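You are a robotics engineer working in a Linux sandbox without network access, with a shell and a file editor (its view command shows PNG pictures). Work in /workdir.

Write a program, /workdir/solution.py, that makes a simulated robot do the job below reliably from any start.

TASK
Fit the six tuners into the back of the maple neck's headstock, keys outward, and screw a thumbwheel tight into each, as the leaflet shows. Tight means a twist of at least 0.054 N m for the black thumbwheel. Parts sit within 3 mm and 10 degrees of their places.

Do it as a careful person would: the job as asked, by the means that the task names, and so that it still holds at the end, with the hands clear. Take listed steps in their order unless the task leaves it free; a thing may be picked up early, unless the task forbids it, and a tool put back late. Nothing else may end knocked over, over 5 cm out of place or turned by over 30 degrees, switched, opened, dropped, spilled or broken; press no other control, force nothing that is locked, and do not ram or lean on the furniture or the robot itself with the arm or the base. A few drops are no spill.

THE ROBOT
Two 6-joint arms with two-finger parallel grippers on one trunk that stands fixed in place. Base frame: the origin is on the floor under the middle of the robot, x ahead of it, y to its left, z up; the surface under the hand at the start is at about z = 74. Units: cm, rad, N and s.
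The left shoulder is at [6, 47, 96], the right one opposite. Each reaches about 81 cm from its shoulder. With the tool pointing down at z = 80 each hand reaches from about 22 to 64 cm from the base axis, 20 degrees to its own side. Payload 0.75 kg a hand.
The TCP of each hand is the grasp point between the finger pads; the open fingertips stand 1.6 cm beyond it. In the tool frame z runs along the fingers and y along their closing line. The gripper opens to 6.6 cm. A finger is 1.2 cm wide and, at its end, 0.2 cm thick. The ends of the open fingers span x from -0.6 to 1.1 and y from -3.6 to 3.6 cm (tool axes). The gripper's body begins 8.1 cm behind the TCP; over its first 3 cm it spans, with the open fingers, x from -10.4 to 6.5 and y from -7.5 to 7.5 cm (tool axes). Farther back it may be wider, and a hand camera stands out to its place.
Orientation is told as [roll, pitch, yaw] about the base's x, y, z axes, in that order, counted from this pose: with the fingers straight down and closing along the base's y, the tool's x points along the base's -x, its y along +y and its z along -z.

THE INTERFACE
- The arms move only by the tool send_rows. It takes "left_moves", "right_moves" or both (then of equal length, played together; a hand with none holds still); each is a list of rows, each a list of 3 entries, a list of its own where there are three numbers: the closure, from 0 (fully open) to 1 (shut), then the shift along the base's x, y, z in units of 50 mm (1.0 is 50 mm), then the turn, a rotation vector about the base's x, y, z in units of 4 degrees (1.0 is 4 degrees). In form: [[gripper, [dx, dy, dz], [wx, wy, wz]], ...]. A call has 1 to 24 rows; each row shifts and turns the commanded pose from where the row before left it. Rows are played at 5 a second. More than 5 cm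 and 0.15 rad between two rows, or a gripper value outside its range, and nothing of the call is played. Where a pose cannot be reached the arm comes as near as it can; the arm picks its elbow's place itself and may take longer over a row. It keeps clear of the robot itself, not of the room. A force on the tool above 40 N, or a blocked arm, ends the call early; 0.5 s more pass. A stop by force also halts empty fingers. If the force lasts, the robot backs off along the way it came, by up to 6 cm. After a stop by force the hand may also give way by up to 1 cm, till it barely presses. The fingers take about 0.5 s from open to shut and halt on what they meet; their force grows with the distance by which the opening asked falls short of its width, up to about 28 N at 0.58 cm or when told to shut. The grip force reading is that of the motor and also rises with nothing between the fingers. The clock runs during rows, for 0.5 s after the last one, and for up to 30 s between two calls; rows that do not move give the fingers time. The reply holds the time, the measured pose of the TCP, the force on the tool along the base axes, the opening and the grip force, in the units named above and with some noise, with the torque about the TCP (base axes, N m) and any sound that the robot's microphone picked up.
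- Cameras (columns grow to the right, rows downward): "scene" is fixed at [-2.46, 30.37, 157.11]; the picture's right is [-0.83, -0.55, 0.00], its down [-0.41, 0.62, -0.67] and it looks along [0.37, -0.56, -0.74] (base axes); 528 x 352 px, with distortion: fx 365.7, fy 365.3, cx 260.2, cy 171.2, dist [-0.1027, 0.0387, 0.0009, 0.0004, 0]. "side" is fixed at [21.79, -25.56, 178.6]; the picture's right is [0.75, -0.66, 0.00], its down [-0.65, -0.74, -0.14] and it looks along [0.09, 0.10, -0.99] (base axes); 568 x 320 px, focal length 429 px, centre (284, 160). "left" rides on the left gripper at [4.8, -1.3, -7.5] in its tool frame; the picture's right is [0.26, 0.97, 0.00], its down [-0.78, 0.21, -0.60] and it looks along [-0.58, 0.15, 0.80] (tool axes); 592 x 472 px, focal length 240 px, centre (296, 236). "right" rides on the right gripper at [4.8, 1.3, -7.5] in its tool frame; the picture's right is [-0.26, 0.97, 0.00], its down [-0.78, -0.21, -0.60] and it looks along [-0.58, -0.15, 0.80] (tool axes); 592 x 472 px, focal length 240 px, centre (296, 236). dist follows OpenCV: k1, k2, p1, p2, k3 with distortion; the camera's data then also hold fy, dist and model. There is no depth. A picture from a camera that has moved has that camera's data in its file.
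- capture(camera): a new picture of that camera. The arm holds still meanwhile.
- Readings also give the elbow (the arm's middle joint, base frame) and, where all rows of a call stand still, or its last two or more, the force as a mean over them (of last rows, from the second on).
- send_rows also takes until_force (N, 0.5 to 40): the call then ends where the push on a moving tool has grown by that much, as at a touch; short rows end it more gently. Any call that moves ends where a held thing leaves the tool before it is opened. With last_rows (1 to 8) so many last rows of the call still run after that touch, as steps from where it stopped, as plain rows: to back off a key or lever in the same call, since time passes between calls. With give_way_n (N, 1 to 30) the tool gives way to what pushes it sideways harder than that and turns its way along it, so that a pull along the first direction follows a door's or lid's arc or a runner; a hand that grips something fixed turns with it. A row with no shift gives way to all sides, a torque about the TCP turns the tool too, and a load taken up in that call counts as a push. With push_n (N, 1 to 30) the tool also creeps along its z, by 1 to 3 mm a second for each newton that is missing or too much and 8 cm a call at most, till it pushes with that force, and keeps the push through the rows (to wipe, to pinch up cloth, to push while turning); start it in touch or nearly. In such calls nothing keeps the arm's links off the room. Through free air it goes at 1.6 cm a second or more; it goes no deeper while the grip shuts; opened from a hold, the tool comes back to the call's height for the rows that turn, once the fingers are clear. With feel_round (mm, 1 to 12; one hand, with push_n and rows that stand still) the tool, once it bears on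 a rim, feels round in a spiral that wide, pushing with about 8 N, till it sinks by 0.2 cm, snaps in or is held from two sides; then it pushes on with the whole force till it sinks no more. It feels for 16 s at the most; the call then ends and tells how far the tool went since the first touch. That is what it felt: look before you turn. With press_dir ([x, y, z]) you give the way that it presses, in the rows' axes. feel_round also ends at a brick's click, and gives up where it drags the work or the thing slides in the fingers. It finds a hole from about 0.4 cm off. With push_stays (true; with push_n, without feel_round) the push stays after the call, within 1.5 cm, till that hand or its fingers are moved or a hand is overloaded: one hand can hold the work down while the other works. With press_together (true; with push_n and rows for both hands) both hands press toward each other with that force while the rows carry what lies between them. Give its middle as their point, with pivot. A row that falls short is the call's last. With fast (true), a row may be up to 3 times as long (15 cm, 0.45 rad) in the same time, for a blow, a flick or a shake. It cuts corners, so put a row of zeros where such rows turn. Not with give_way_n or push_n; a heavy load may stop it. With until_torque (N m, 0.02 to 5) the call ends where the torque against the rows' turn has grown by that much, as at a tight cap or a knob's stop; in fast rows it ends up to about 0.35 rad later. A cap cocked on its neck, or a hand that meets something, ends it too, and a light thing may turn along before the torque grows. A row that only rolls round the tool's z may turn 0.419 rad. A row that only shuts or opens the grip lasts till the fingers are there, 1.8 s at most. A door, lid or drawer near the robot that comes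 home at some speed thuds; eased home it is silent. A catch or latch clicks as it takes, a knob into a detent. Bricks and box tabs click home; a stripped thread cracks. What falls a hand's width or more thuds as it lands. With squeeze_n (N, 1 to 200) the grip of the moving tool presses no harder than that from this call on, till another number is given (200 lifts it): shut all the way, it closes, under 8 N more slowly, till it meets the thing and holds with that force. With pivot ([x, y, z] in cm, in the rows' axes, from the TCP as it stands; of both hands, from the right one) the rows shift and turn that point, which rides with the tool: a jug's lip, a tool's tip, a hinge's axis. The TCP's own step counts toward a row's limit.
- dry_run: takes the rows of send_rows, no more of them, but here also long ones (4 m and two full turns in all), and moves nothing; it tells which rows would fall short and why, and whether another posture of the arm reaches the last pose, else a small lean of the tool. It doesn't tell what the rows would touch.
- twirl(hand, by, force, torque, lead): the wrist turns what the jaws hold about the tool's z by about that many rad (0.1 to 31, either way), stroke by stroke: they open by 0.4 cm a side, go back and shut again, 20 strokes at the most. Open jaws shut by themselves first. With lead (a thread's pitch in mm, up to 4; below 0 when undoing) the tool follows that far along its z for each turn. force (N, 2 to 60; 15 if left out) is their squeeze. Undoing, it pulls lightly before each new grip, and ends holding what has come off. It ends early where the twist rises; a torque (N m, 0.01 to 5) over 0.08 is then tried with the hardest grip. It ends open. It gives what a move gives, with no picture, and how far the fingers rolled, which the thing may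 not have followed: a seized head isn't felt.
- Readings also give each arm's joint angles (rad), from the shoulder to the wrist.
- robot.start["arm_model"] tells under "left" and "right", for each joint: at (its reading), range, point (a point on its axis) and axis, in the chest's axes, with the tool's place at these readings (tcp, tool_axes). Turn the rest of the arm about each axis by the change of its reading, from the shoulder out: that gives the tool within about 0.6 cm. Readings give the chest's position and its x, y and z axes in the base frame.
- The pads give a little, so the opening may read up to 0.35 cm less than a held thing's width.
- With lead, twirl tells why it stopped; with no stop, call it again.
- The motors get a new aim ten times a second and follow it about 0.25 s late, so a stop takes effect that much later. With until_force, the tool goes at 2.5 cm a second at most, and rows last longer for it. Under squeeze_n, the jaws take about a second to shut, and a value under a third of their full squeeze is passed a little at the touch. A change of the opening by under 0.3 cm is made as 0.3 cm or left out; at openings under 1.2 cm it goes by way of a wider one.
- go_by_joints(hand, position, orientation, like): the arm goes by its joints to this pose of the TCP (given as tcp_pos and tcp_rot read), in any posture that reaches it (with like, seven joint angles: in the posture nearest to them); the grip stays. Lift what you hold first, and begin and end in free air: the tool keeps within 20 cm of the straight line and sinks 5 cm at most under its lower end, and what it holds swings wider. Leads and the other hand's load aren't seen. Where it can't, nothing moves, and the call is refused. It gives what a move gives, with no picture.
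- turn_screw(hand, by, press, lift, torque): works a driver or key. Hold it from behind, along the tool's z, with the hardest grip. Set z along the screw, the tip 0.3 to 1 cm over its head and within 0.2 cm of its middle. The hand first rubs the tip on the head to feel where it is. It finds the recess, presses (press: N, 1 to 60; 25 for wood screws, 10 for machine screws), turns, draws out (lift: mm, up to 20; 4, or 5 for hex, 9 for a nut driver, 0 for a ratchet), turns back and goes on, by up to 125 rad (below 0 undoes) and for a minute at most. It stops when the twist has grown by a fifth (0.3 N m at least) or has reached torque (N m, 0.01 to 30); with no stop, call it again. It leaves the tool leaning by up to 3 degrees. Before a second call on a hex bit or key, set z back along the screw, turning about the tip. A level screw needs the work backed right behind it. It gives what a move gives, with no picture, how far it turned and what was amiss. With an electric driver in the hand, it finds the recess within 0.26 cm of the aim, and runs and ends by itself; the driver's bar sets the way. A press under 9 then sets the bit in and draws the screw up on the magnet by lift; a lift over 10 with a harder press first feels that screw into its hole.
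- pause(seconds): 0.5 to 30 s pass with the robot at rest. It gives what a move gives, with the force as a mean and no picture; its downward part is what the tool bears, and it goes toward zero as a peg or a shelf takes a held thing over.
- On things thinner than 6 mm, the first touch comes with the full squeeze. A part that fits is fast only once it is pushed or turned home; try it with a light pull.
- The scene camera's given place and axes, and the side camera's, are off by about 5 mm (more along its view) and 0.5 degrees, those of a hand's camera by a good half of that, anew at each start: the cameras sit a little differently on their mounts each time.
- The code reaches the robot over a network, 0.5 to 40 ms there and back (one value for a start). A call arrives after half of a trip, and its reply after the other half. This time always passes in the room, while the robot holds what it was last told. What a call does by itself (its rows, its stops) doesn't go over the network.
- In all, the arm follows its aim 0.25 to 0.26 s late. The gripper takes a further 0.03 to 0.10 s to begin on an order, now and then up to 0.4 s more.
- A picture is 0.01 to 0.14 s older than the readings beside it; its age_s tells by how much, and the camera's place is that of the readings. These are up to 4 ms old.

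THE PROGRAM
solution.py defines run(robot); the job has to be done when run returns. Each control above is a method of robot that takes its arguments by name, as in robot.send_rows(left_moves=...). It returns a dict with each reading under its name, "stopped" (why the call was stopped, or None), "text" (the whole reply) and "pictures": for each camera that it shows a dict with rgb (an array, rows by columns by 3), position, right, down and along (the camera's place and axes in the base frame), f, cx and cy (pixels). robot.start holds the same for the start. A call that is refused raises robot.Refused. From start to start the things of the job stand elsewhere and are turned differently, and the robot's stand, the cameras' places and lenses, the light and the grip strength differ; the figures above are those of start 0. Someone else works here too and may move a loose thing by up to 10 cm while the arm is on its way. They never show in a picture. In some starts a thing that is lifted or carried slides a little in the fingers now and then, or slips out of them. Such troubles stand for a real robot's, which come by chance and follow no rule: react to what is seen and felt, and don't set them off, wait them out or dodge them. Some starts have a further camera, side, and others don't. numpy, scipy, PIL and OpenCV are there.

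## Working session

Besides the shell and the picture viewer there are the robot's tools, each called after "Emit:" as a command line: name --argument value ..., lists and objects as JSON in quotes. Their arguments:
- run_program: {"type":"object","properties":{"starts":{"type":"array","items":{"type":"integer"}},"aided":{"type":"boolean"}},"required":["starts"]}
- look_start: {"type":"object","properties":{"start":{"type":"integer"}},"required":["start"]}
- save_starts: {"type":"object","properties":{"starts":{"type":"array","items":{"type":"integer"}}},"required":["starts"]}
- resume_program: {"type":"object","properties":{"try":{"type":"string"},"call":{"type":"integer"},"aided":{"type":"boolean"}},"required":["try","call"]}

Start 0 reads:
time: 0.0
left_tcp_pos: [35.11, 4.59, 97.86]
left_tcp_rot: [0.014, 0.007, -0.002]
left_contact_force: [-0.8, 1.3, -0.3]
left_moment: [-0.05, -0.05, 0.0]
left_gripper_width: 6.61
left_grip_force: 0.1
left_joint angles: [0.97, 0.595, 0.0, 0.965, 0.0, 1.597, 0.967]
left_elbow: [18.32, 29.1, 117.5]
right_tcp_pos: [44.51, -38.0, 104.02]
right_tcp_rot: [-0.002, 0.011, 0.002]
right_contact_force: [0.4, -0.4, 0.7]
right_moment: [0.02, 0.05, 0.0]
right_gripper_width: 6.61
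right_grip_force: 0.1
right_joint angles: [0.23, 0.129, 0.0, 1.475, 0.0, 1.55, 0.227]
right_elbow: [15.5, -44.82, 125.0]
chest position: [-0.0, 0.01, 95.99]
chest axes: [[1.0, 0.0, 0.0], [0.0, 1.0, 0.0], [0.0, 0.0, 1.0]]
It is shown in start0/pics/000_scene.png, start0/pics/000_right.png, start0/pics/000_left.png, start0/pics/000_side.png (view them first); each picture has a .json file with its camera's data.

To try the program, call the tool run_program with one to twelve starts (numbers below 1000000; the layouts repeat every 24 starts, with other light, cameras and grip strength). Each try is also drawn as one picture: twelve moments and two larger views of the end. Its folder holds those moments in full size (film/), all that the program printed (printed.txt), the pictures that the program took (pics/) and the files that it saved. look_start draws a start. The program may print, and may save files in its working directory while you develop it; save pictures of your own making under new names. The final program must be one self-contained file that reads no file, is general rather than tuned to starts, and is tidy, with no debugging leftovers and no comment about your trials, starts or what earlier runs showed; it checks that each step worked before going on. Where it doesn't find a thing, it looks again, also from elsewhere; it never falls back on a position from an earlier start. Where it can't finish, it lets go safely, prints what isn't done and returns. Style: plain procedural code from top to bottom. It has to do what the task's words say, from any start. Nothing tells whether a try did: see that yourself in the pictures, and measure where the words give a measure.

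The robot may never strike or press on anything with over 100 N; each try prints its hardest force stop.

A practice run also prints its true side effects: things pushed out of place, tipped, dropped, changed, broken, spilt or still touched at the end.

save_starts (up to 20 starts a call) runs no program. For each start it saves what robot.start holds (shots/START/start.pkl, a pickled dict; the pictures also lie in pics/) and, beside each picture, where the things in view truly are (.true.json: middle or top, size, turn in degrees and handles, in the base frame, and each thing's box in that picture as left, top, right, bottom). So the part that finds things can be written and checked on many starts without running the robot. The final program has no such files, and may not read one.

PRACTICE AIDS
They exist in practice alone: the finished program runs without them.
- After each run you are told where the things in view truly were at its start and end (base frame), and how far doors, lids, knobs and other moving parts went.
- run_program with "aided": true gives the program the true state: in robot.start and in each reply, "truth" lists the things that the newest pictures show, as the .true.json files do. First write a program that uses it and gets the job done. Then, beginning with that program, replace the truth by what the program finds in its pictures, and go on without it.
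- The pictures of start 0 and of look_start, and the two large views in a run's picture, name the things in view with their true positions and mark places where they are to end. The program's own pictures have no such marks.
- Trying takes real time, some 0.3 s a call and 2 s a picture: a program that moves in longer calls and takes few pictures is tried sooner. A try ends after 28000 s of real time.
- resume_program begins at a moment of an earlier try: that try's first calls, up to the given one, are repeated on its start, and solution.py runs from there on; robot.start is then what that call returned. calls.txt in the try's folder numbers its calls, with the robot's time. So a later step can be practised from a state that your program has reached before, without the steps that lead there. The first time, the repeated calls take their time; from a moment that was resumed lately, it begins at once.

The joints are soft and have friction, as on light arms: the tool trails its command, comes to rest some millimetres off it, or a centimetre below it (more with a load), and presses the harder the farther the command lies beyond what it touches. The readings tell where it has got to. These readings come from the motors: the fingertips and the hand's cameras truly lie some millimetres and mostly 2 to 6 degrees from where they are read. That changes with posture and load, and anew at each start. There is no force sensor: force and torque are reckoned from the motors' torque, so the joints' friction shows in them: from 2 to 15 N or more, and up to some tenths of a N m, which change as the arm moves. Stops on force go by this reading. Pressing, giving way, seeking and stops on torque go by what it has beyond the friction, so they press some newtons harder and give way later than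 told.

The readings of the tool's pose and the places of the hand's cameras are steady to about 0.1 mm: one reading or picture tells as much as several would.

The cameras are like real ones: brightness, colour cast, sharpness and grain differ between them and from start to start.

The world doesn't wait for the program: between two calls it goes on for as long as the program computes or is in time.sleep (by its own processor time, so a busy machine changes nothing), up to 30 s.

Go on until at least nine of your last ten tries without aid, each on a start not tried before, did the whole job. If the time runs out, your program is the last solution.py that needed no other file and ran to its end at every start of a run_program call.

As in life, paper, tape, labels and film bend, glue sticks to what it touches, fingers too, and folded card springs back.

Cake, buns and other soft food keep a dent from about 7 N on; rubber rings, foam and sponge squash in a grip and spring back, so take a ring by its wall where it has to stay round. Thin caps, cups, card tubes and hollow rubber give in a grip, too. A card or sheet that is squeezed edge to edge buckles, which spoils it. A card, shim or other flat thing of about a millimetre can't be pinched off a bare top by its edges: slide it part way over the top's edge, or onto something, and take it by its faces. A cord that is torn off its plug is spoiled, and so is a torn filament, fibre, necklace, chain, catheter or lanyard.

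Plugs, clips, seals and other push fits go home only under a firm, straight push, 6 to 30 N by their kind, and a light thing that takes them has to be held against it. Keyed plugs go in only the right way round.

```bash
cd /workdir; ls -laR . | head -100; nproc; free -g; python3 -c "import cv2, numpy, scipy; print(cv2.__version__, numpy.__version__, scipy.__version__)"; for f in start0/pics/*.json; do echo $f; cat $f; echo; done
```

```text
.:
total 16
drwxr-xr-x  4 agent agent 4096 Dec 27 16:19 .
drwxr-xr-x 22 root  root  4096 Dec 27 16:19 ..
drwxr-xr-x  2 agent agent 4096 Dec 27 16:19 pics
drwxr-xr-x  3 agent agent 4096 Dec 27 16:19 start0

./pics:
total 8
drwxr-xr-x 2 agent agent 4096 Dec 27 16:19 .
drwxr-xr-x 4 agent agent 4096 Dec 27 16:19 ..

./start0:
total 12
drwxr-xr-x 3 agent agent 4096 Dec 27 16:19 .
drwxr-xr-x 4 agent agent 4096 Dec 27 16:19 ..
drwxr-xr-x 2 agent agent 4096 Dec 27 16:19 pics

./start0/pics:
total 1388
drwxr-xr-x 2 agent agent   4096 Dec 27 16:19 .
drwxr-xr-x 3 agent agent   4096 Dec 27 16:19 ..
-rw-r--r-- 1 agent agent    193 Jan  1  1970 000_left.json
-rw-r--r-- 1 agent agent 396522 Jan  1  1970 000_left.png
-rw-r--r-- 1 agent agent    199 Jan  1  1970 000_right.json
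-rw-r--r-- 1 agent agent 383589 Jan  1  1970 000_right.png
-rw-r--r-- 1 agent agent    275 Jan  1  1970 000_scene.json
-rw-r--r-- 1 agent agent 292052 Jan  1  1970 000_scene.png
-rw-r--r-- 1 agent agent    196 Jan  1  1970 000_side.json
-rw-r--r-- 1 agent agent 318342 Jan  1  1970 000_side.png
2
               total        used        free      shared  buff/cache   available
Mem:               3           0           3           0           0           3
Swap:              0           0           0
4.12.0 2.3.5 1.16.1
start0/pics/000_left.json
{"position": [30.31, 3.23, 105.32], "right": [-0.2544, 0.967, 0.0136], "down": [0.7808, 0.197, 0.5929], "along": [0.5707, 0.1614, -0.8052], "f": 240.2, "cx": 296.0, "cy": 236.0, "age_s": 0.039}
start0/pics/000_right.json
{"position": [39.72, -36.75, 111.55], "right": [0.2542, 0.9672, -0.0067], "down": [0.7828, -0.2017, 0.5886], "along": [0.5678, -0.1549, -0.8084], "f": 240.2, "cx": 296.0, "cy": 236.0, "age_s": 0.021}
start0/pics/000_scene.json
{"position": [-2.46, 30.37, 157.11], "right": [-0.8337, -0.5523, 0.0], "down": [-0.4098, 0.6187, -0.6703], "along": [0.3702, -0.5588, -0.7421], "f": 365.7, "cx": 260.2, "cy": 171.2, "fy": 365.3, "dist": [-0.1027, 0.0387, 0.0009, 0.0004, 0], "model": "radial", "age_s": 0.084}
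start0/pics/000_side.json
{"position": [21.79, -25.56, 178.6], "right": [0.7505, -0.6609, 0.0], "down": [-0.6547, -0.7434, -0.1367], "along": [0.0903, 0.1026, -0.9906], "f": 428.8, "cx": 284.0, "cy": 160.0, "age_s": 0.057}
```

View /workdir/start0/pics/000_scene.png

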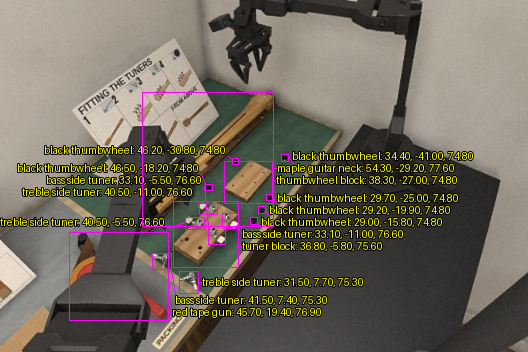

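View /workdir/start0/pics/000_right.png

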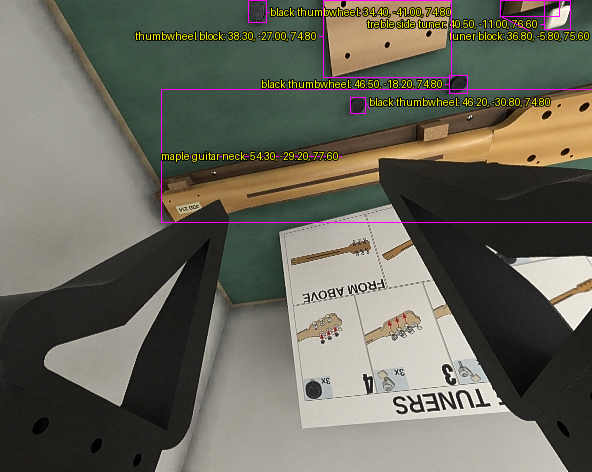

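View /workdir/start0/pics/000_left.png

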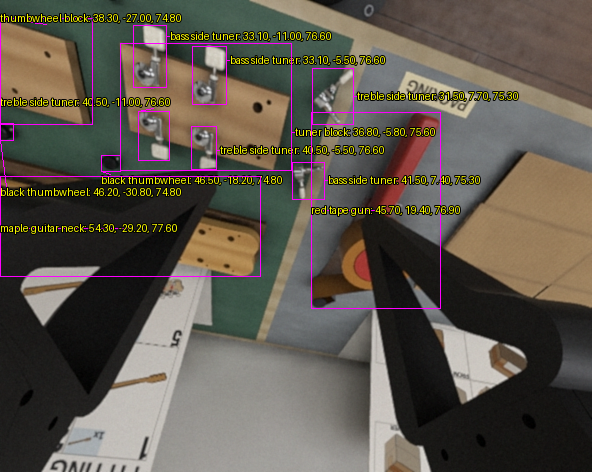

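View /workdir/start0/pics/000_side.png

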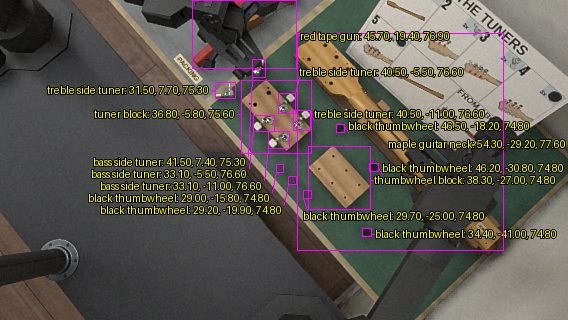

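Emit:
save_starts --starts '[0,1,2,3,4,5,6,7,8,9,10,11,12,13,14,15,16,17,18,19]'

```text
shots/0: start.pkl, pics/000_scene.true.json, pics/000_right.true.json, pics/000_left.true.json, pics/000_side.true.json
shots/1: start.pkl, pics/000_scene.true.json, pics/000_right.true.json, pics/000_left.true.json, pics/000_side.true.json
shots/2: start.pkl, pics/000_scene.true.json, pics/000_right.true.json, pics/000_left.true.json, pics/000_side.true.json
shots/3: start.pkl, pics/000_scene.true.json, pics/000_right.true.json, pics/000_left.true.json, pics/000_side.true.json
shots/4: start.pkl, pics/000_scene.true.json, pics/000_right.true.json, pics/000_left.true.json, pics/000_side.true.json
shots/5: start.pkl, pics/000_scene.true.json, pics/000_right.true.json, pics/000_left.true.json, pics/000_side.true.json
shots/6: start.pkl, pics/000_scene.true.json, pics/000_right.true.json, pics/000_left.true.json, pics/000_side.true.json
shots/7: start.pkl, pics/000_scene.true.json, pics/000_right.true.json, pics/000_left.true.json, pics/000_side.true.json
shots/8: start.pkl, pics/000_scene.true.json, pics/000_right.true.json, pics/000_left.true.json, pics/000_side.true.json
shots/9: start.pkl, pics/000_scene.true.json, pics/000_right.true.json, pics/000_left.true.json, pics/000_side.true.json
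shots/10: start.pkl, pics/000_scene.true.json, pics/000_right.true.json, pics/000_left.true.json, pics/000_side.true.json
shots/11: start.pkl, pics/000_scene.true.json, pics/000_right.true.json, pics/000_left.true.json, pics/000_side.true.json
shots/12: start.pkl, pics/000_scene.true.json, pics/000_right.true.json, pics/000_left.true.json, pics/000_side.true.json
shots/13: start.pkl, pics/000_scene.true.json, pics/000_right.true.json, pics/000_left.true.json, pics/000_side.true.json
shots/14: start.pkl, pics/000_scene.true.json, pics/000_right.true.json, pics/000_left.true.json, pics/000_side.true.json
shots/15: start.pkl, pics/000_scene.true.json, pics/000_right.true.json, pics/000_left.true.json, pics/000_side.true.json
shots/16: start.pkl, pics/000_scene.true.json, pics/000_right.true.json, pics/000_left.true.json, pics/000_side.true.json
shots/17: start.pkl, pics/000_scene.true.json, pics/000_right.true.json, pics/000_left.true.json, pics/000_side.true.json
shots/18: start.pkl, pics/000_scene.true.json, pics/000_right.true.json, pics/000_left.true.json, pics/000_side.true.json
shots/19: start.pkl, pics/000_scene.true.json, pics/000_right.true.json, pics/000_left.true.json, pics/000_side.true.json
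```

Emit:
save_starts --starts '[20,21,22,23]'

```text
shots/20: start.pkl, pics/000_scene.true.json, pics/000_right.true.json, pics/000_left.true.json, pics/000_side.true.json
shots/21: start.pkl, pics/000_scene.true.json, pics/000_right.true.json, pics/000_left.true.json, pics/000_side.true.json
shots/22: start.pkl, pics/000_scene.true.json, pics/000_right.true.json, pics/000_left.true.json, pics/000_side.true.json
shots/23: start.pkl, pics/000_scene.true.json, pics/000_right.true.json, pics/000_left.true.json, pics/000_side.true.json
```

```bash
cd /workdir; ls shots/0 shots/0/pics; cat shots/0/pics/000_scene.true.json; echo; python3 -c "
import pickle
d=pickle.load(open('shots/0/start.pkl','rb'))
for k,v in d.items():
    if k=='pictures':
        for c,p in v.items(): print(c,{a:(b if a!='rgb' else b.shape) for a,b in p.items()})
    else: print(k,':',v)
"
```

```text
shots/0:
pics
start.pkl

shots/0/pics:
000_left.json
000_left.png
000_left.true.json
000_right.json
000_right.png
000_right.true.json
000_scene.json
000_scene.png
000_scene.true.json
000_side.json
000_side.png
000_side.true.json
{"time_s": 0.0, "things": [{"name": "treble side tuner", "centre": [31.5, 7.7, 75.3], "size": [2.8, 4.8, 4.0], "yaw": -34.0, "tilt": 90, "foot_top_z": [73.5, 77.0], "box": [179, 271, 198, 293]}, {"name": "treble side tuner", "centre": [40.5, -5.5, 76.6], "size": [2.8, 4.8, 4.0], "yaw": -90.0, "tilt": 0, "foot_top_z": [74.6, 78.6], "box": [185, 217, 204, 229]}, {"name": "treble side tuner", "centre": [40.5, -11.0, 76.6], "size": [2.8, 4.8, 4.0], "yaw": -90.0, "tilt": 0, "foot_top_z": [74.6, 78.6], "box": [199, 203, 217, 214]}, {"name": "bass side tuner", "centre": [41.5, 7.4, 75.3], "size": [2.8, 4.8, 4.0], "yaw": -157.0, "tilt": 90, "foot_top_z": [73.5, 77.0], "box": [152,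 253, 171, 269]}, {"name": "bass side tuner", "centre": [33.1, -5.5, 76.6], "size": [2.8, 4.8, 4.0], "yaw": -90.0, "tilt": 0, "foot_top_z": [74.6, 78.6], "box": [208, 226, 225, 244]}, {"name": "bass side tuner", "centre": [33.1, -11.0, 76.6], "size": [2.8, 4.8, 4.0], "yaw": -90.0, "tilt": 0, "foot_top_z": [74.6, 78.6], "box": [222, 213, 238, 228]}, {"name": "black thumbwheel", "centre": [29.0, -15.8, 74.8], "size": [1.9, 1.9, 1.6], "yaw": -2.0, "tilt": 0, "foot_top_z": [74.0, 75.7], "box": [250, 217, 257, 224]}, {"name": "black thumbwheel", "centre": [46.5, -18.2, 74.8], "size": [1.9, 1.9, 1.6], "yaw": -6.0, "tilt": 0, "foot_top_z": [74.0, 75.7], "box": [205, 184, 212, 190]}, {"name": "black thumbwheel", "centre": [29.2, -19.9, 74.8], "size": [1.9, 1.9, 1.6], "yaw": 170.0, "tilt": 0, "foot_top_z": [74.0, 75.7], "box": [258, 206, 265, 213]}, {"name": "black thumbwheel", "centre": [29.7, -25.0, 74.8], "size": [1.9, 1.9, 1.6], "yaw": -121.0, "tilt": 0, "foot_top_z": [74.0, 75.7], "box": [266, 194, 273, 200]}, {"name": "black thumbwheel", "centre": [46.2, -30.8, 74.8], "size": [1.9, 1.9, 1.6], "yaw": 15.0, "tilt": 0, "foot_top_z": [74.0, 75.7], "box": [232, 158, 238, 164]}, {"name": "black thumbwheel", "centre": [34.4, -41.0, 74.8], "size": [1.9, 1.9, 1.6], "yaw": 170.0, "tilt": 0, "foot_top_z": [74.0, 75.7], "box": [281, 154, 288, 161]}, {"name": "tuner block", "centre": [36.8, -5.8, 75.6], "size": [16.5, 8.0, 3.2], "yaw": -90.0, "tilt": 0, "foot_top_z": [74.0, 77.2], "box": [173, 201, 238, 267]}, {"name": "maple guitar neck", "centre": [54.3, -29.2, 77.6], "size": [64.5, 8.4, 2.7], "yaw": -90.0, "tilt": 0, "foot_top_z": [76.3, 78.9], "box": [142, 92, 273, 226]}, {"name": "red tape gun", "centre": [45.7, 19.4, 76.9], "size": [30.7, 12.5, 5.8], "yaw": 2.0, "tilt": 0, "foot_top_z":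 [74.0, 79.8], "handles": [[36.4, 17.3, 76.9]], "box": [69, 232, 168, 320]}, {"name": "thumbwheel block", "centre": [38.3, -27.0, 74.8], "size": [13.2, 8.0, 1.6], "yaw": -90.0, "tilt": 0, "foot_top_z": [74.0, 75.6], "box": [224, 161, 272, 203]}]}
stopped : None
text : time: 0.0
left_tcp_pos: [35.11, 4.59, 97.86]
left_tcp_rot: [0.014, 0.007, -0.002]
left_contact_force: [-0.8, 1.3, -0.3]
left_moment: [-0.05, -0.05, 0.0]
left_gripper_width: 6.61
left_grip_force: 0.1
left_joint angles: [0.97, 0.595, 0.0, 0.965, 0.0, 1.597, 0.967]
left_elbow: [18.32, 29.1, 117.5]
right_tcp_pos: [44.51, -38.0, 104.02]
right_tcp_rot: [-0.002, 0.011, 0.002]
right_contact_force: [0.4, -0.4, 0.7]
right_moment: [0.02, 0.05, 0.0]
right_gripper_width: 6.61
right_grip_force: 0.1
right_joint angles: [0.23, 0.129, 0.0, 1.475, 0.0, 1.55, 0.227]
right_elbow: [15.5, -44.82, 125.0]
chest position: [-0.0, 0.01, 95.99]
chest axes: [[1.0, 0.0, 0.0], [0.0, 1.0, 0.0], [0.0, 0.0, 1.0]]
time : 0.0
left_tcp_pos : [35.11, 4.59, 97.86]
left_tcp_rot : [0.014, 0.007, -0.002]
left_contact_force : [-0.8, 1.3, -0.3]
left_moment : [-0.05, -0.05, 0.0]
left_gripper_width : 6.61
left_grip_force : 0.1
left_joint angles : [0.97, 0.595, 0.0, 0.965, 0.0, 1.597, 0.967]
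left_elbow : [18.32, 29.1, 117.5]
right_tcp_pos : [44.51, -38.0, 104.02]
right_tcp_rot : [-0.002, 0.011, 0.002]
right_contact_force : [0.4, -0.4, 0.7]
right_moment : [0.02, 0.05, 0.0]
right_gripper_width : 6.61
right_grip_force : 0.1
right_joint angles : [0.23, 0.129, 0.0, 1.475, 0.0, 1.55, 0.227]
right_elbow : [15.5, -44.82, 125.0]
chest position : [-0.0, 0.01, 95.99]
chest axes : [[1.0, 0.0, 0.0], [0.0, 1.0, 0.0], [0.0, 0.0, 1.0]]
scene {'position': array([ -2.46,  30.37, 157.11]), 'right': array([-0.8337, -0.5523,  0.    ]), 'down': array([-0.4098,  0.6187, -0.6703]), 'along': array([ 0.3702, -0.5588, -0.7421]), 'f': 365.7, 'cx': 260.2, 'cy': 171.2, 'fy': 365.3, 'dist': array([-0.1027,  0.0387,  0.0009,  0.0004,  0.    ]), 'model': 'radial', 'age_s': 0.084, 'rgb': (352, 528, 3)}
right {'position': array([ 39.72, -36.75, 111.55]), 'right': array([ 0.2542,  0.9672, -0.0067]), 'down': array([ 0.7828, -0.2017,  0.5886]), 'along': array([ 0.5678, -0.1549, -0.8084]), 'f': 240.2, 'cx': 296.0, 'cy': 236.0, 'age_s': 0.021, 'rgb': (472, 592, 3)}
left {'position': array([ 30.31,   3.23, 105.32]), 'right': array([-0.2544,  0.967 ,  0.0136]), 'down': array([0.7808, 0.197 , 0.5929]), 'along': array([ 0.5707,  0.1614, -0.8052]), 'f': 240.2, 'cx': 296.0, 'cy': 236.0, 'age_s': 0.039, 'rgb': (472, 592, 3)}
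side {'position': array([ 21.79, -25.56, 178.6 ]), 'right': array([ 0.7505, -0.6609,  0.    ]), 'down': array([-0.6547, -0.7434, -0.1367]), 'along': array([ 0.0903,  0.1026, -0.9906]), 'f': 428.8, 'cx': 284.0, 'cy': 160.0, 'age_s': 0.057, 'rgb': (320, 568, 3)}
arm_model : {'left': {'at': [0.96988, 0.59481, 0.0, 0.96552, -0.00052, 1.5968, 0.96726], 'range': [[-3.05433, 3.05433], [-1.81514, 1.22173], [0.0, 0.0], [0.03491, 3.10669], [-3.05433, 3.05433], [-1.8326, 2.19911], [-3.05433, 3.05433]], 'point': [[6.0, 47.0, -4.8], [6.0, 47.0, 0.0], [6.0, 47.0, 0.0], [18.3, 29.07, 21.51], [29.6, 12.57, 21.72], [35.26, 4.32, 21.82], [35.17, 4.46, 11.35]], 'axis': [[0.0, 0.0, -1.0], [0.8248, 0.5655, 0.0], [0.0, 0.0, 0.0], [0.8248, 0.5655, 0.0], [-0.5654, 0.8247, -0.0104], [0.8248, 0.5655, 0.0005], [0.0084, -0.0131, 0.9999]], 'slides': [False, False, False, False, False, False, False], 'tcp': [35.1, 4.59, 1.85], 'tool_axes': [[-1.0, 0.0017, 0.0076], [0.0018, 0.9999, 0.0131], [-0.0076, 0.0131, -0.9999]]}, 'right': {'at': [0.22951, 0.12968, 0.0, 1.4748, 0.00017, 1.54933, 0.22724], 'range': [[-3.05433, 3.05433], [-1.81514, 1.22173], [0.0, 0.0], [0.03491, 3.10669], [-3.05433, 3.05433], [-1.8326, 2.19911], [-3.05433, 3.05433]], 'point': [[6.0, -47.0, -4.81], [6.0, -47.0, 0.0], [6.0, -47.0, 0.0], [15.53, -44.77, 28.98], [34.99, -40.23, 28.31], [44.72, -37.95, 27.97], [44.6, -37.98, 17.5]], 'axis': [[0.0, 0.0, 1.0], [-0.2275, 0.9738, 0.0], [0.0, 0.0, 0.0], [-0.2275, 0.9738, 0.0], [0.9732, 0.2274, -0.0336], [-0.2275, 0.9738, 0.0001], [-0.0118, -0.0026, -0.9999]], 'slides': [False, False, False, False, False, False, False], 'tcp': [44.5, -38.0, 8.0], 'tool_axes': [[-0.9999, -0.0015, 0.011], [-0.0015, 1.0, -0.0026], [-0.011, -0.0026, -0.9999]]}}
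```

```bash
cd /workdir; cat > list.py <<'E'
import json,pickle,glob
for s in range(24):
    d=pickle.load(open(f'shots/{s}/start.pkl','rb'))
    th={}
    for f in glob.glob(f'shots/{s}/pics/*.true.json'):
        for t in json.load(open(f))['things']:
            th[(t['name'],tuple(t['centre']))]=t
    print('==',s,list(d['pictures']),d['left_tcp_pos'],d['right_tcp_pos'],d['chest position'], d['arm_model']['left']['point'][1], d['arm_model']['right']['point'][1], d['pictures']['scene']['position'],d['pictures']['left']['f'],d['pictures']['left']['rgb'].shape)
    for k in sorted(th):
        t=th[k]
        if 'thumbwheel'==t['name'][-10:] :
            continue
        print('   ',t['name'],t['centre'],t['size'],t['yaw'],t['tilt'],t['foot_top_z'])
    print('    W',[(t['name'][:5],t['centre'],t['tilt']) for k,t in sorted(th.items()) if 'thumbwheel'==t['name'][-10:]])
E
python3 list.py | head -170
```

```text
== 0 ['scene', 'right', 'left', 'side'] [35.11, 4.59, 97.86] [44.51, -38.0, 104.02] [-0.0, 0.01, 95.99] [6.0, 47.0, 0.0] [6.0, -47.0, 0.0] [ -2.46  30.37 157.11] 240.2 (472, 592, 3)
    bass side tuner [33.1, -11.0, 76.6] [2.8, 4.8, 4.0] -90.0 0 [74.6, 78.6]
    bass side tuner [33.1, -5.5, 76.6] [2.8, 4.8, 4.0] -90.0 0 [74.6, 78.6]
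    bass side tuner [41.5, 7.4, 75.3] [2.8, 4.8, 4.0] -157.0 90 [73.5, 77.0]
    maple guitar neck [54.3, -29.2, 77.6] [64.5, 8.4, 2.7] -90.0 0 [76.3, 78.9]
    red tape gun [45.7, 19.4, 76.9] [30.7, 12.5, 5.8] 2.0 0 [74.0, 79.8]
    thumbwheel block [38.3, -27.0, 74.8] [13.2, 8.0, 1.6] -90.0 0 [74.0, 75.6]
    treble side tuner [31.5, 7.7, 75.3] [2.8, 4.8, 4.0] -34.0 90 [73.5, 77.0]
    treble side tuner [40.5, -11.0, 76.6] [2.8, 4.8, 4.0] -90.0 0 [74.6, 78.6]
    treble side tuner [40.5, -5.5, 76.6] [2.8, 4.8, 4.0] -90.0 0 [74.6, 78.6]
    tuner block [36.8, -5.8, 75.6] [16.5, 8.0, 3.2] -90.0 0 [74.0, 77.2]
    W [('black', [29.0, -15.8, 74.8], 0), ('black', [29.2, -19.9, 74.8], 0), ('black', [29.7, -25.0, 74.8], 0), ('black', [34.4, -41.0, 74.8], 0), ('black', [46.2, -30.8, 74.8], 0), ('black', [46.5, -18.2, 74.8], 0)]
== 1 ['scene', 'right', 'left', 'side'] [35.36, 1.96, 97.81] [34.26, -35.11, 109.17] [-0.01, 0.01, 96.0] [6.0, 47.0, 0.0] [6.0, -47.0, 0.0] [ 68.62  42.49 138.01] 240.2 (472, 592, 3)
    bass side tuner [34.2, 3.1, 76.6] [2.8, 4.8, 4.0] -83.0 0 [74.6, 78.6]
    bass side tuner [34.9, -2.4, 76.6] [2.8, 4.8, 4.0] -83.0 0 [74.6, 78.6]
    bass side tuner [35.5, -7.8, 76.6] [2.8, 4.8, 4.0] -83.0 0 [74.6, 78.6]
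    maple guitar neck [54.3, -29.2, 77.6] [64.5, 8.4, 2.7] -90.0 0 [76.3, 78.9]
    red tape gun [45.7, 19.4, 76.9] [30.7, 12.5, 5.8] 2.0 0 [74.0, 79.8]
    thumbwheel block [38.3, -27.0, 74.8] [13.2, 8.0, 1.6] -90.0 0 [74.0, 75.6]
    treble side tuner [41.5, 3.9, 76.6] [2.8, 4.8, 4.0] -83.0 0 [74.6, 78.6]
    treble side tuner [42.2, -1.5, 76.6] [2.8, 4.8, 4.0] -83.0 0 [74.6, 78.6]
    treble side tuner [42.8, -7.0, 76.6] [2.8, 4.8, 4.0] -83.0 0 [74.6, 78.6]
    tuner block [38.5, -2.1, 75.6] [16.5, 8.0, 3.2] -83.0 0 [74.0, 77.2]
    W [('black', [28.1, -25.0, 74.8], 0), ('black', [39.2, -39.5, 74.8], 0), ('black', [39.5, -44.3, 74.8], 0), ('black', [40.6, -18.7, 74.8], 0), ('black', [46.0, -22.6, 74.8], 0), ('black', [46.9, -34.7, 74.8], 0)]
== 2 ['scene', 'right', 'left', 'side'] [34.26, 8.87, 103.75] [34.54, -23.61, 105.46] [-0.01, -0.0, 96.01] [6.0, 47.0, 0.0] [6.0, -47.0, 0.0] [ 43.79  48.09 144.16] 240.2 (472, 592, 3)
    bass side tuner [46.7, 4.5, 76.6] [2.8, 4.8, 4.0] -80.0 0 [74.6, 78.6]
    bass side tuner [47.1, -15.2, 75.3] [2.8, 4.8, 4.0] 164.0 90 [73.5, 77.0]
    bass side tuner [47.7, -0.9, 76.6] [2.8, 4.8, 4.0] -80.0 0 [74.6, 78.6]
    maple guitar neck [64.3, -29.2, 77.6] [64.5, 8.4, 2.7] -90.0 0 [76.3, 78.9]
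    red tape gun [55.6, 19.4, 76.9] [30.7, 12.5, 5.8] 2.0 0 [74.0, 79.8]
    thumbwheel block [48.3, -27.0, 74.8] [13.2, 8.0, 1.6] -90.0 0 [74.0, 75.6]
    treble side tuner [37.0, -1.8, 75.3] [2.8, 4.8, 4.0] 97.0 90 [73.5, 77.0]
    treble side tuner [54.9, 0.3, 76.6] [2.8, 4.8, 4.0] -80.0 0 [74.6, 78.6]
    treble side tuner [55.9, -5.1, 76.6] [2.8, 4.8, 4.0] -80.0 0 [74.6, 78.6]
    tuner block [51.3, -0.5, 75.6] [16.5, 8.0, 3.2] -80.0 0 [74.0, 77.2]
    W [('black', [39.4, -37.4, 74.8], 0), ('black', [41.7, -11.6, 74.8], 0), ('black', [54.4, -40.1, 74.8], 0), ('black', [54.5, -20.4, 74.8], 0), ('black', [55.8, -28.2, 74.8], 0), ('black', [57.2, -13.0, 74.8], 0)]
== 3 ['scene', 'right', 'left', 'side'] [35.39, 1.29, 100.72] [32.16, -26.73, 109.34] [0.01, -0.0, 95.99] [6.0, 47.0, 0.0] [6.0, -47.0, 0.0] [ 72.65  38.82 138.94] 240.2 (472, 592, 3)
    bass side tuner [30.9, -7.5, 76.6] [2.8, 4.8, 4.0] -95.0 0 [74.6, 78.6]
    bass side tuner [31.4, -2.0, 76.6] [2.8, 4.8, 4.0] -95.0 0 [74.6, 78.6]
    bass side tuner [31.9, 3.5, 76.6] [2.8, 4.8, 4.0] -95.0 0 [74.6, 78.6]
    maple guitar neck [54.3, -29.2, 77.6] [64.5, 8.4, 2.7] -90.0 0 [76.3, 78.9]
    red tape gun [45.7, 19.4, 76.9] [30.7, 12.5, 5.8] 2.0 0 [74.0, 79.8]
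    thumbwheel block [38.3, -27.0, 74.8] [13.2, 8.0, 1.6] -90.0 0 [74.0, 75.6]
    treble side tuner [38.2, -8.2, 76.6] [2.8, 4.8, 4.0] -95.0 0 [74.6, 78.6]
    treble side tuner [38.7, -2.7, 76.6] [2.8, 4.8, 4.0] -95.0 0 [74.6, 78.6]
    treble side tuner [39.3, 2.8, 76.6] [2.8, 4.8, 4.0] -95.0 0 [74.6, 78.6]
    tuner block [35.1, -2.5, 75.6] [16.5, 8.0, 3.2] -95.0 0 [74.0, 77.2]
    W [('black', [28.7, -28.7, 74.8], 0), ('black', [29.3, -21.4, 74.8], 0), ('black', [30.3, -16.9, 74.8], 0), ('black', [39.4, -37.8, 74.8], 0), ('black', [47.0, -15.1, 74.8], 0), ('black', [47.1, -28.5, 74.8], 0)]
== 4 ['scene', 'right', 'left', 'side'] [28.85, -2.39, 97.78] [32.76, -44.67, 101.46] [0.01, 0.02, 95.99] [6.0, 47.0, 0.0] [6.0, -47.0, 0.0] [ 25.69  52.08 133.81] 240.2 (472, 592, 3)
    bass side tuner [35.8, 3.5, 76.6] [2.8, 4.8, 4.0] -88.0 0 [74.6, 78.6]
    bass side tuner [36.0, -2.0, 76.6] [2.8, 4.8, 4.0] -88.0 0 [74.6, 78.6]
    bass side tuner [36.3, -7.5, 76.6] [2.8, 4.8, 4.0] -88.0 0 [74.6, 78.6]
    maple guitar neck [54.3, -29.2, 77.6] [64.5, 8.4, 2.7] -90.0 0 [76.3, 78.9]
    red tape gun [45.7, 19.4, 76.9] [30.7, 12.5, 5.8] 2.0 0 [74.0, 79.8]
    thumbwheel block [38.3, -27.0, 74.8] [13.2, 8.0, 1.6] -90.0 0 [74.0, 75.6]
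    treble side tuner [43.1, 3.8, 76.6] [2.8, 4.8, 4.0] -88.0 0 [74.6, 78.6]
    treble side tuner [43.4, -1.7, 76.6] [2.8, 4.8, 4.0] -88.0 0 [74.6, 78.6]
    treble side tuner [43.6, -7.2, 76.6] [2.8, 4.8, 4.0] -88.0 0 [74.6, 78.6]
    tuner block [39.7, -2.0, 75.6] [16.5, 8.0, 3.2] -88.0 0 [74.0, 77.2]
    W [('black', [29.0, -26.9, 74.8], 0), ('black', [30.6, -15.2, 74.8], 0), ('black', [32.7, -40.8, 74.8], 0), ('black', [34.0, -29.1, 75.6], 3), ('black', [46.0, -42.0, 74.8], 0), ('black', [47.1, -31.1, 74.8], 0)]
== 5 ['scene', 'right', 'left', 'side'] [35.35, 0.35, 97.68] [32.75, -41.78, 105.74] [0.01, 0.02, 95.99] [6.0, 47.0, 0.0] [6.0, -47.0, 0.0] [ -4.14  19.18 156.25] 240.2 (472, 592, 3)
    bass side tuner [35.7, -15.2, 76.6] [2.8, 4.8, 4.0] -91.0 0 [74.6, 78.6]
    bass side tuner [35.7, -9.7, 76.6] [2.8, 4.8, 4.0] -91.0 0 [74.6, 78.6]
    bass side tuner [35.8, -4.2, 76.6] [2.8, 4.8, 4.0] -91.0 0 [74.6, 78.6]
    maple guitar neck [54.3, -29.2, 77.6] [64.5, 8.4, 2.7] -90.0 0 [76.3, 78.9]
    red tape gun [45.7, 19.4, 76.9] [30.7, 12.5, 5.8] 2.0 0 [74.0, 79.8]
    thumbwheel block [38.3, -27.0, 74.8] [13.2, 8.0, 1.6] -90.0 0 [74.0, 75.6]
    treble side tuner [43.0, -15.3, 76.6] [2.8, 4.8, 4.0] -91.0 0 [74.6, 78.6]
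    treble side tuner [43.1, -9.8, 76.6] [2.8, 4.8, 4.0] -91.0 0 [74.6, 78.6]
    treble side tuner [43.7, 3.1, 75.3] [2.8, 4.8, 4.0] -55.0 90 [73.5, 77.0]
    tuner block [39.4, -10.0, 75.6] [16.5, 8.0, 3.2] -91.0 0 [74.0, 77.2]
    W [('black', [28.2, -20.1, 74.8], 0), ('black', [29.1, -31.4, 74.8], 0), ('black', [29.2, -27.1, 74.8], 0), ('black', [40.7, -40.3, 74.8], 0), ('black', [46.4, -34.8, 74.8], 0), ('black', [46.9, -45.7, 74.8], 0)]
== 6 ['scene', 'right', 'left', 'side'] [34.78, 6.55, 100.74] [36.5, -35.48, 104.68] [-0.0, -0.01, 96.0] [6.0, 47.0, 0.0] [6.0, -47.0, 0.0] [ 18.37 -20.54 177.45] 240.2 (472, 592, 3)
    bass side tuner [36.1, 3.0, 75.3] [2.8, 4.8, 4.0] -54.0 90 [73.5, 77.0]
    bass side tuner [37.7, -10.4, 76.6] [2.8, 4.8, 4.0] -81.0 0 [74.6, 78.6]
    bass side tuner [38.6, -15.9, 76.6] [2.8, 4.8, 4.0] -81.0 0 [74.6, 78.6]
    maple guitar neck [54.3, -29.2, 77.6] [64.5, 8.4, 2.7] -90.0 0 [76.3, 78.9]
    red tape gun [45.7, 19.4, 76.9] [30.7, 12.5, 5.8] 2.0 0 [74.0, 79.8]
    thumbwheel block [38.3, -27.0, 74.8] [13.2, 8.0, 1.6] -90.0 0 [74.0, 75.6]
    treble side tuner [44.0, -3.8, 76.6] [2.8, 4.8, 4.0] -81.0 0 [74.6, 78.6]
    treble side tuner [44.9, -9.2, 76.6] [2.8, 4.8, 4.0] -81.0 0 [74.6, 78.6]
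    treble side tuner [45.8, -14.7, 76.6] [2.8, 4.8, 4.0] -81.0 0 [74.6, 78.6]
    tuner block [41.3, -10.0, 75.6] [16.5, 8.0, 3.2] -81.0 0 [74.0, 77.2]
    W [('black', [26.7, -24.8, 74.8], 0), ('black', [32.1, -12.1, 74.8], 0), ('black', [36.9, -37.6, 74.8], 0), ('black', [44.5, -27.9, 74.8], 0), ('black', [45.2, -40.8, 74.8], 0), ('black', [46.3, -23.9, 74.8], 0)]
== 7 ['scene', 'right', 'left', 'side'] [34.92, 5.73, 97.87] [42.81, -34.6, 102.18] [-0.0, -0.0, 96.03] [6.0, 47.0, 0.0] [6.0, -47.0, 0.0] [ 81.81  13.98 159.24] 240.2 (472, 592, 3)
    bass side tuner [45.5, -6.5, 76.6] [2.8, 4.8, 4.0] -85.0 0 [74.6, 78.6]
    bass side tuner [45.9, -12.0, 76.6] [2.8, 4.8, 4.0] -85.0 0 [74.6, 78.6]
    bass side tuner [47.0, 7.6, 75.3] [2.8, 4.8, 4.0] -51.0 90 [73.5, 77.0]
    maple guitar neck [64.3, -29.2, 77.6] [64.5, 8.4, 2.7] -90.0 0 [76.3, 78.9]
    red tape gun [55.7, 19.4, 76.9] [30.7, 12.5, 5.8] 2.0 0 [74.0, 79.8]
    thumbwheel block [48.3, -27.0, 74.8] [13.2, 8.0, 1.6] -90.0 0 [74.0, 75.6]
    treble side tuner [52.3, -0.4, 76.6] [2.8, 4.8, 4.0] -85.0 0 [74.6, 78.6]
    treble side tuner [52.8, -5.9, 76.6] [2.8, 4.8, 4.0] -85.0 0 [74.6, 78.6]
    treble side tuner [53.2, -11.4, 76.6] [2.8, 4.8, 4.0] -85.0 0 [74.6, 78.6]
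    tuner block [49.1, -6.4, 75.6] [16.5, 8.0, 3.2] -85.0 0 [74.0, 77.2]
    W [('black', [39.1, -24.0, 74.8], 0), ('black', [39.1, -7.2, 74.8], 0), ('black', [49.9, -39.1, 74.8], 0), ('black', [51.6, -33.9, 75.5], 6), ('black', [55.9, -18.6, 74.8], 0), ('black', [57.1, -25.5, 74.8], 0)]
== 8 ['scene', 'right', 'left', 'side'] [35.33, 1.54, 97.81] [36.77, -34.55, 104.27] [-0.0, 0.0, 96.02] [6.0, 47.0, 0.0] [6.0, -47.0, 0.0] [ -6.52  26.37 141.04] 240.2 (472, 592, 3)
    bass side tuner [29.4, -3.2, 76.6] [2.8, 4.8, 4.0] -72.0 0 [74.6, 78.6]
    bass side tuner [31.1, -8.4, 76.6] [2.8, 4.8, 4.0] -72.0 0 [74.6, 78.6]
    bass side tuner [36.7, -21.2, 75.3] [2.8, 4.8, 4.0] -7.0 90 [73.5, 77.0]
    maple guitar neck [49.3, -34.2, 77.6] [64.5, 8.4, 2.7] -90.0 0 [76.3, 78.9]
    red tape gun [40.7, 14.4, 76.9] [30.7, 12.5, 5.8] 2.0 0 [74.0, 79.8]
    thumbwheel block [33.3, -32.0, 74.8] [13.2, 8.0, 1.6] -90.0 0 [74.0, 75.6]
    treble side tuner [36.4, -0.9, 76.6] [2.8, 4.8, 4.0] -72.0 0 [74.6, 78.6]
    treble side tuner [38.1, -6.1, 76.6] [2.8, 4.8, 4.0] -72.0 0 [74.6, 78.6]
    treble side tuner [39.9, -11.3, 76.6] [2.8, 4.8, 4.0] -72.0 0 [74.6, 78.6]
    tuner block [34.7, -7.4, 75.6] [16.5, 8.0, 3.2] -72.0 0 [74.0, 77.2]
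    W [('black', [27.1, -21.9, 74.8], 0), ('black', [31.9, -54.2, 74.8], 0), ('black', [35.9, -44.1, 74.8], 0), ('black', [37.9, -57.1, 74.8], 0), ('black', [39.2, -50.2, 74.8], 0), ('black', [41.8, -19.8, 74.8], 0)]
== 9 ['scene', 'right', 'left', 'side'] [28.96, 2.13, 104.79] [33.94, -24.55, 104.29] [0.0, -0.01, 95.99] [6.0, 47.0, 0.0] [6.0, -47.0, 0.0] [ 61.77  33.04 147.7 ] 240.2 (472, 592, 3)
    bass side tuner [33.6, -10.7, 76.6] [2.8, 4.8, 4.0] -91.0 0 [74.6, 78.6]
    bass side tuner [33.7, -5.2, 76.6] [2.8, 4.8, 4.0] -91.0 0 [74.6, 78.6]
    bass side tuner [33.7, 0.3, 76.6] [2.8, 4.8, 4.0] -91.0 0 [74.6, 78.6]
    maple guitar neck [54.3, -29.2, 77.6] [64.5, 8.4, 2.7] -90.0 0 [76.3, 78.9]
    red tape gun [45.6, 19.4, 76.9] [30.7, 12.5, 5.8] 2.0 0 [74.0, 79.8]
    thumbwheel block [38.3, -27.0, 74.8] [13.2, 8.0, 1.6] -90.0 0 [74.0, 75.6]
    treble side tuner [41.0, -10.7, 76.6] [2.8, 4.8, 4.0] -91.0 0 [74.6, 78.6]
    treble side tuner [41.0, -5.2, 76.6] [2.8, 4.8, 4.0] -91.0 0 [74.6, 78.6]
    treble side tuner [41.1, 0.3, 76.6] [2.8, 4.8, 4.0] -91.0 0 [74.6, 78.6]
    tuner block [37.4, -5.4, 75.6] [16.5, 8.0, 3.2] -91.0 0 [74.0, 77.2]
    W [('black', [37.9, -37.3, 74.8], 0), ('black', [42.4, -17.8, 74.8], 0), ('black', [45.8, -38.4, 74.8], 0), ('black', [46.2, -24.5, 74.8], 0), ('black', [46.5, -18.6, 74.8], 0), ('black', [46.9, -29.3, 74.8], 0)]
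== 10 ['scene', 'right', 'left', 'side'] [28.82, -3.07, 97.83] [33.1, -38.52, 106.57] [0.01, 0.0, 95.99] [6.0, 47.0, 0.0] [6.0, -47.0, 0.0] [ 66.32  36.59 154.05] 240.2 (472, 592, 3)
    bass side tuner [32.4, 6.9, 75.3] [2.8, 4.8, 4.0] -53.0 90 [73.5, 77.0]
    bass side tuner [33.1, -11.0, 76.6] [2.8, 4.8, 4.0] -90.0 0 [74.6, 78.6]
    bass side tuner [33.1, -5.5, 76.6] [2.8, 4.8, 4.0] -90.0 0 [74.6, 78.6]
    maple guitar neck [54.3, -29.2, 77.6] [64.5, 8.4, 2.7] -90.0 0 [76.3, 78.9]
    red tape gun [45.7, 19.4, 76.9] [30.7, 12.5, 5.8] 2.0 0 [74.0, 79.8]
    thumbwheel block [38.3, -27.0, 74.8] [13.2, 8.0, 1.6] -90.0 0 [74.0, 75.6]
    treble side tuner [35.8, -17.0, 75.3] [2.8, 4.8, 4.0] 145.0 90 [73.5, 77.0]
    treble side tuner [40.5, -5.5, 76.6] [2.8, 4.8, 4.0] -90.0 0 [74.6, 78.6]
    treble side tuner [40.5, 0.0, 76.6] [2.8, 4.8, 4.0] -90.0 0 [74.6, 78.6]
    tuner block [36.8, -5.7, 75.6] [16.5, 8.0, 3.2] -90.0 0 [74.0, 77.2]
    W [('black', [28.1, -29.8, 74.8], 0), ('black', [29.3, -23.2, 74.8], 0), ('black', [29.5, -18.9, 74.8], 0), ('black', [36.2, -35.9, 74.8], 0), ('black', [46.2, -32.3, 74.8], 0), ('black', [46.3, -43.6, 74.8], 0)]
== 11 ['scene', 'right', 'left', 'side'] [35.4, 1.28, 97.77] [41.39, -41.92, 103.83] [-0.01, -0.01, 96.0] [6.0, 47.0, 0.0] [6.0, -47.0, 0.0] [ 50.39  30.17 154.35] 240.2 (472, 592, 3)
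    bass side tuner [31.1, -12.0, 76.6] [2.8, 4.8, 4.0] -100.0 0 [74.6, 78.6]
    bass side tuner [32.0, -6.6, 76.6] [2.8, 4.8, 4.0] -100.0 0 [74.6, 78.6]
    bass side tuner [41.9, 6.2, 75.3] [2.8, 4.8, 4.0] 8.0 90 [73.5, 77.0]
    maple guitar neck [54.3, -29.2, 77.6] [64.5, 8.4, 2.7] -90.0 0 [76.3, 78.9]
    red tape gun [45.7, 19.4, 76.9] [30.7, 12.5, 5.8] 2.0 0 [74.0, 79.8]
    thumbwheel block [38.3, -27.0, 74.8] [13.2, 8.0, 1.6] -90.0 0 [74.0, 75.6]
    treble side tuner [38.3, -13.3, 76.6] [2.8, 4.8, 4.0] -100.0 0 [74.6, 78.6]
    treble side tuner [39.3, -7.9, 76.6] [2.8, 4.8, 4.0] -100.0 0 [74.6, 78.6]
    treble side tuner [40.2, -2.5, 76.6] [2.8, 4.8, 4.0] -100.0 0 [74.6, 78.6]
    tuner block [35.6, -7.4, 75.6] [16.5, 8.0, 3.2] -100.0 0 [74.0, 77.2]
    W [('black', [30.5, -33.8, 74.8], 0), ('black', [42.4, -41.3, 74.8], 0), ('black', [44.5, -16.8, 74.8], 0), ('black', [44.9, -26.8, 74.8], 0), ('black', [46.0, -22.1, 74.8], 0), ('black', [46.5, -35.3, 74.8], 0)]
== 12 ['scene', 'right', 'left', 'side'] [28.9, 2.79, 105.06] [40.33, -33.08, 104.85] [0.01, 0.01, 95.99] [6.0, 47.0, 0.0] [6.0, -47.0, 0.0] [ 48.17  35.49 155.81] 240.2 (472, 592, 3)
    bass side tuner [33.1, -5.5, 76.6] [2.8, 4.8, 4.0] -90.0 0 [74.6, 78.6]
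    bass side tuner [35.5, 6.5, 75.3] [2.8, 4.8, 4.0] -29.0 90 [73.5, 77.0]
    bass side tuner [36.5, -17.4, 74.8] [2.8, 4.8, 4.0] -36.0 64 [72.4, 77.2]
    maple guitar neck [54.3, -29.2, 77.6] [64.5, 8.4, 2.7] -90.0 0 [76.3, 78.9]
    red tape gun [45.7, 19.4, 76.9] [30.7, 12.5, 5.8] 2.0 0 [74.0, 79.8]
    thumbwheel block [38.3, -27.0, 74.8] [13.2, 8.0, 1.6] -90.0 0 [74.0, 75.6]
    treble side tuner [40.5, -11.0, 76.6] [2.8, 4.8, 4.0] -90.0 0 [74.6, 78.6]
    treble side tuner [40.5, -5.5, 76.6] [2.8, 4.8, 4.0] -90.0 0 [74.6, 78.6]
    treble side tuner [45.1, 6.9, 75.3] [2.8, 4.8, 4.0] -3.0 90 [73.5, 77.0]
    tuner block [36.8, -5.7, 75.6] [16.5, 8.0, 3.2] -90.0 0 [74.0, 77.2]
    W [('black', [28.6, -25.0, 74.8], 0), ('black', [29.2, -15.6, 74.8], 0), ('black', [33.5, -37.0, 74.8], 0), ('black', [39.2, -40.6, 74.8], 0), ('black', [46.1, -28.7, 74.8], 0), ('black', [46.5, -37.2, 74.8], 0)]
== 13 ['scene', 'right', 'left', 'side'] [34.55, 7.63, 97.86] [34.38, -23.8, 105.33] [-0.01, 0.01, 95.99] [6.0, 47.0, 0.0] [6.0, -47.0, 0.0] [ 55.23  46.78 136.27] 240.2 (472, 592, 3)
    bass side tuner [36.0, -6.1, 76.6] [2.8, 4.8, 4.0] -96.0 0 [74.6, 78.6]
    bass side tuner [36.6, -0.6, 76.6] [2.8, 4.8, 4.0] -96.0 0 [74.6, 78.6]
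    bass side tuner [37.2, 4.9, 76.6] [2.8, 4.8, 4.0] -96.0 0 [74.6, 78.6]
    maple guitar neck [54.3, -29.2, 77.6] [64.5, 8.4, 2.7] -90.0 0 [76.3, 78.9]
    red tape gun [45.6, 19.4, 76.9] [30.7, 12.5, 5.8] 2.0 0 [74.0, 79.8]
    thumbwheel block [38.3, -27.0, 74.8] [13.2, 8.0, 1.6] -90.0 0 [74.0, 75.6]
    treble side tuner [43.3, -6.8, 76.6] [2.8, 4.8, 4.0] -96.0 0 [74.6, 78.6]
    treble side tuner [43.9, -1.4, 76.6] [2.8, 4.8, 4.0] -96.0 0 [74.6, 78.6]
    treble side tuner [44.5, 4.1, 76.6] [2.8, 4.8, 4.0] -96.0 0 [74.6, 78.6]
    tuner block [40.2, -1.2, 75.6] [16.5, 8.0, 3.2] -96.0 0 [74.0, 77.2]
    W [('black', [28.5, -33.1, 74.8], 0), ('black', [30.5, -14.4, 74.8], 0), ('black', [30.6, -44.6, 74.8], 0), ('black', [41.0, -49.0, 74.8], 0), ('black', [46.2, -29.9, 74.8], 0), ('black', [46.3, -24.8, 74.8], 0)]
== 14 ['scene', 'right', 'left', 'side'] [34.62, 7.37, 97.88] [42.65, -41.84, 108.5] [-0.0, 0.02, 96.0] [6.0, 47.0, 0.0] [6.0, -47.0, 0.0] [-16.06  44.95 182.72] 240.2 (472, 592, 3)
    bass side tuner [33.1, -11.0, 76.6] [2.8, 4.8, 4.0] -90.0 0 [74.6, 78.6]Exception ignored on flushing sys.stdout:
BrokenPipeError: [Errno 32] Broken pipe
```

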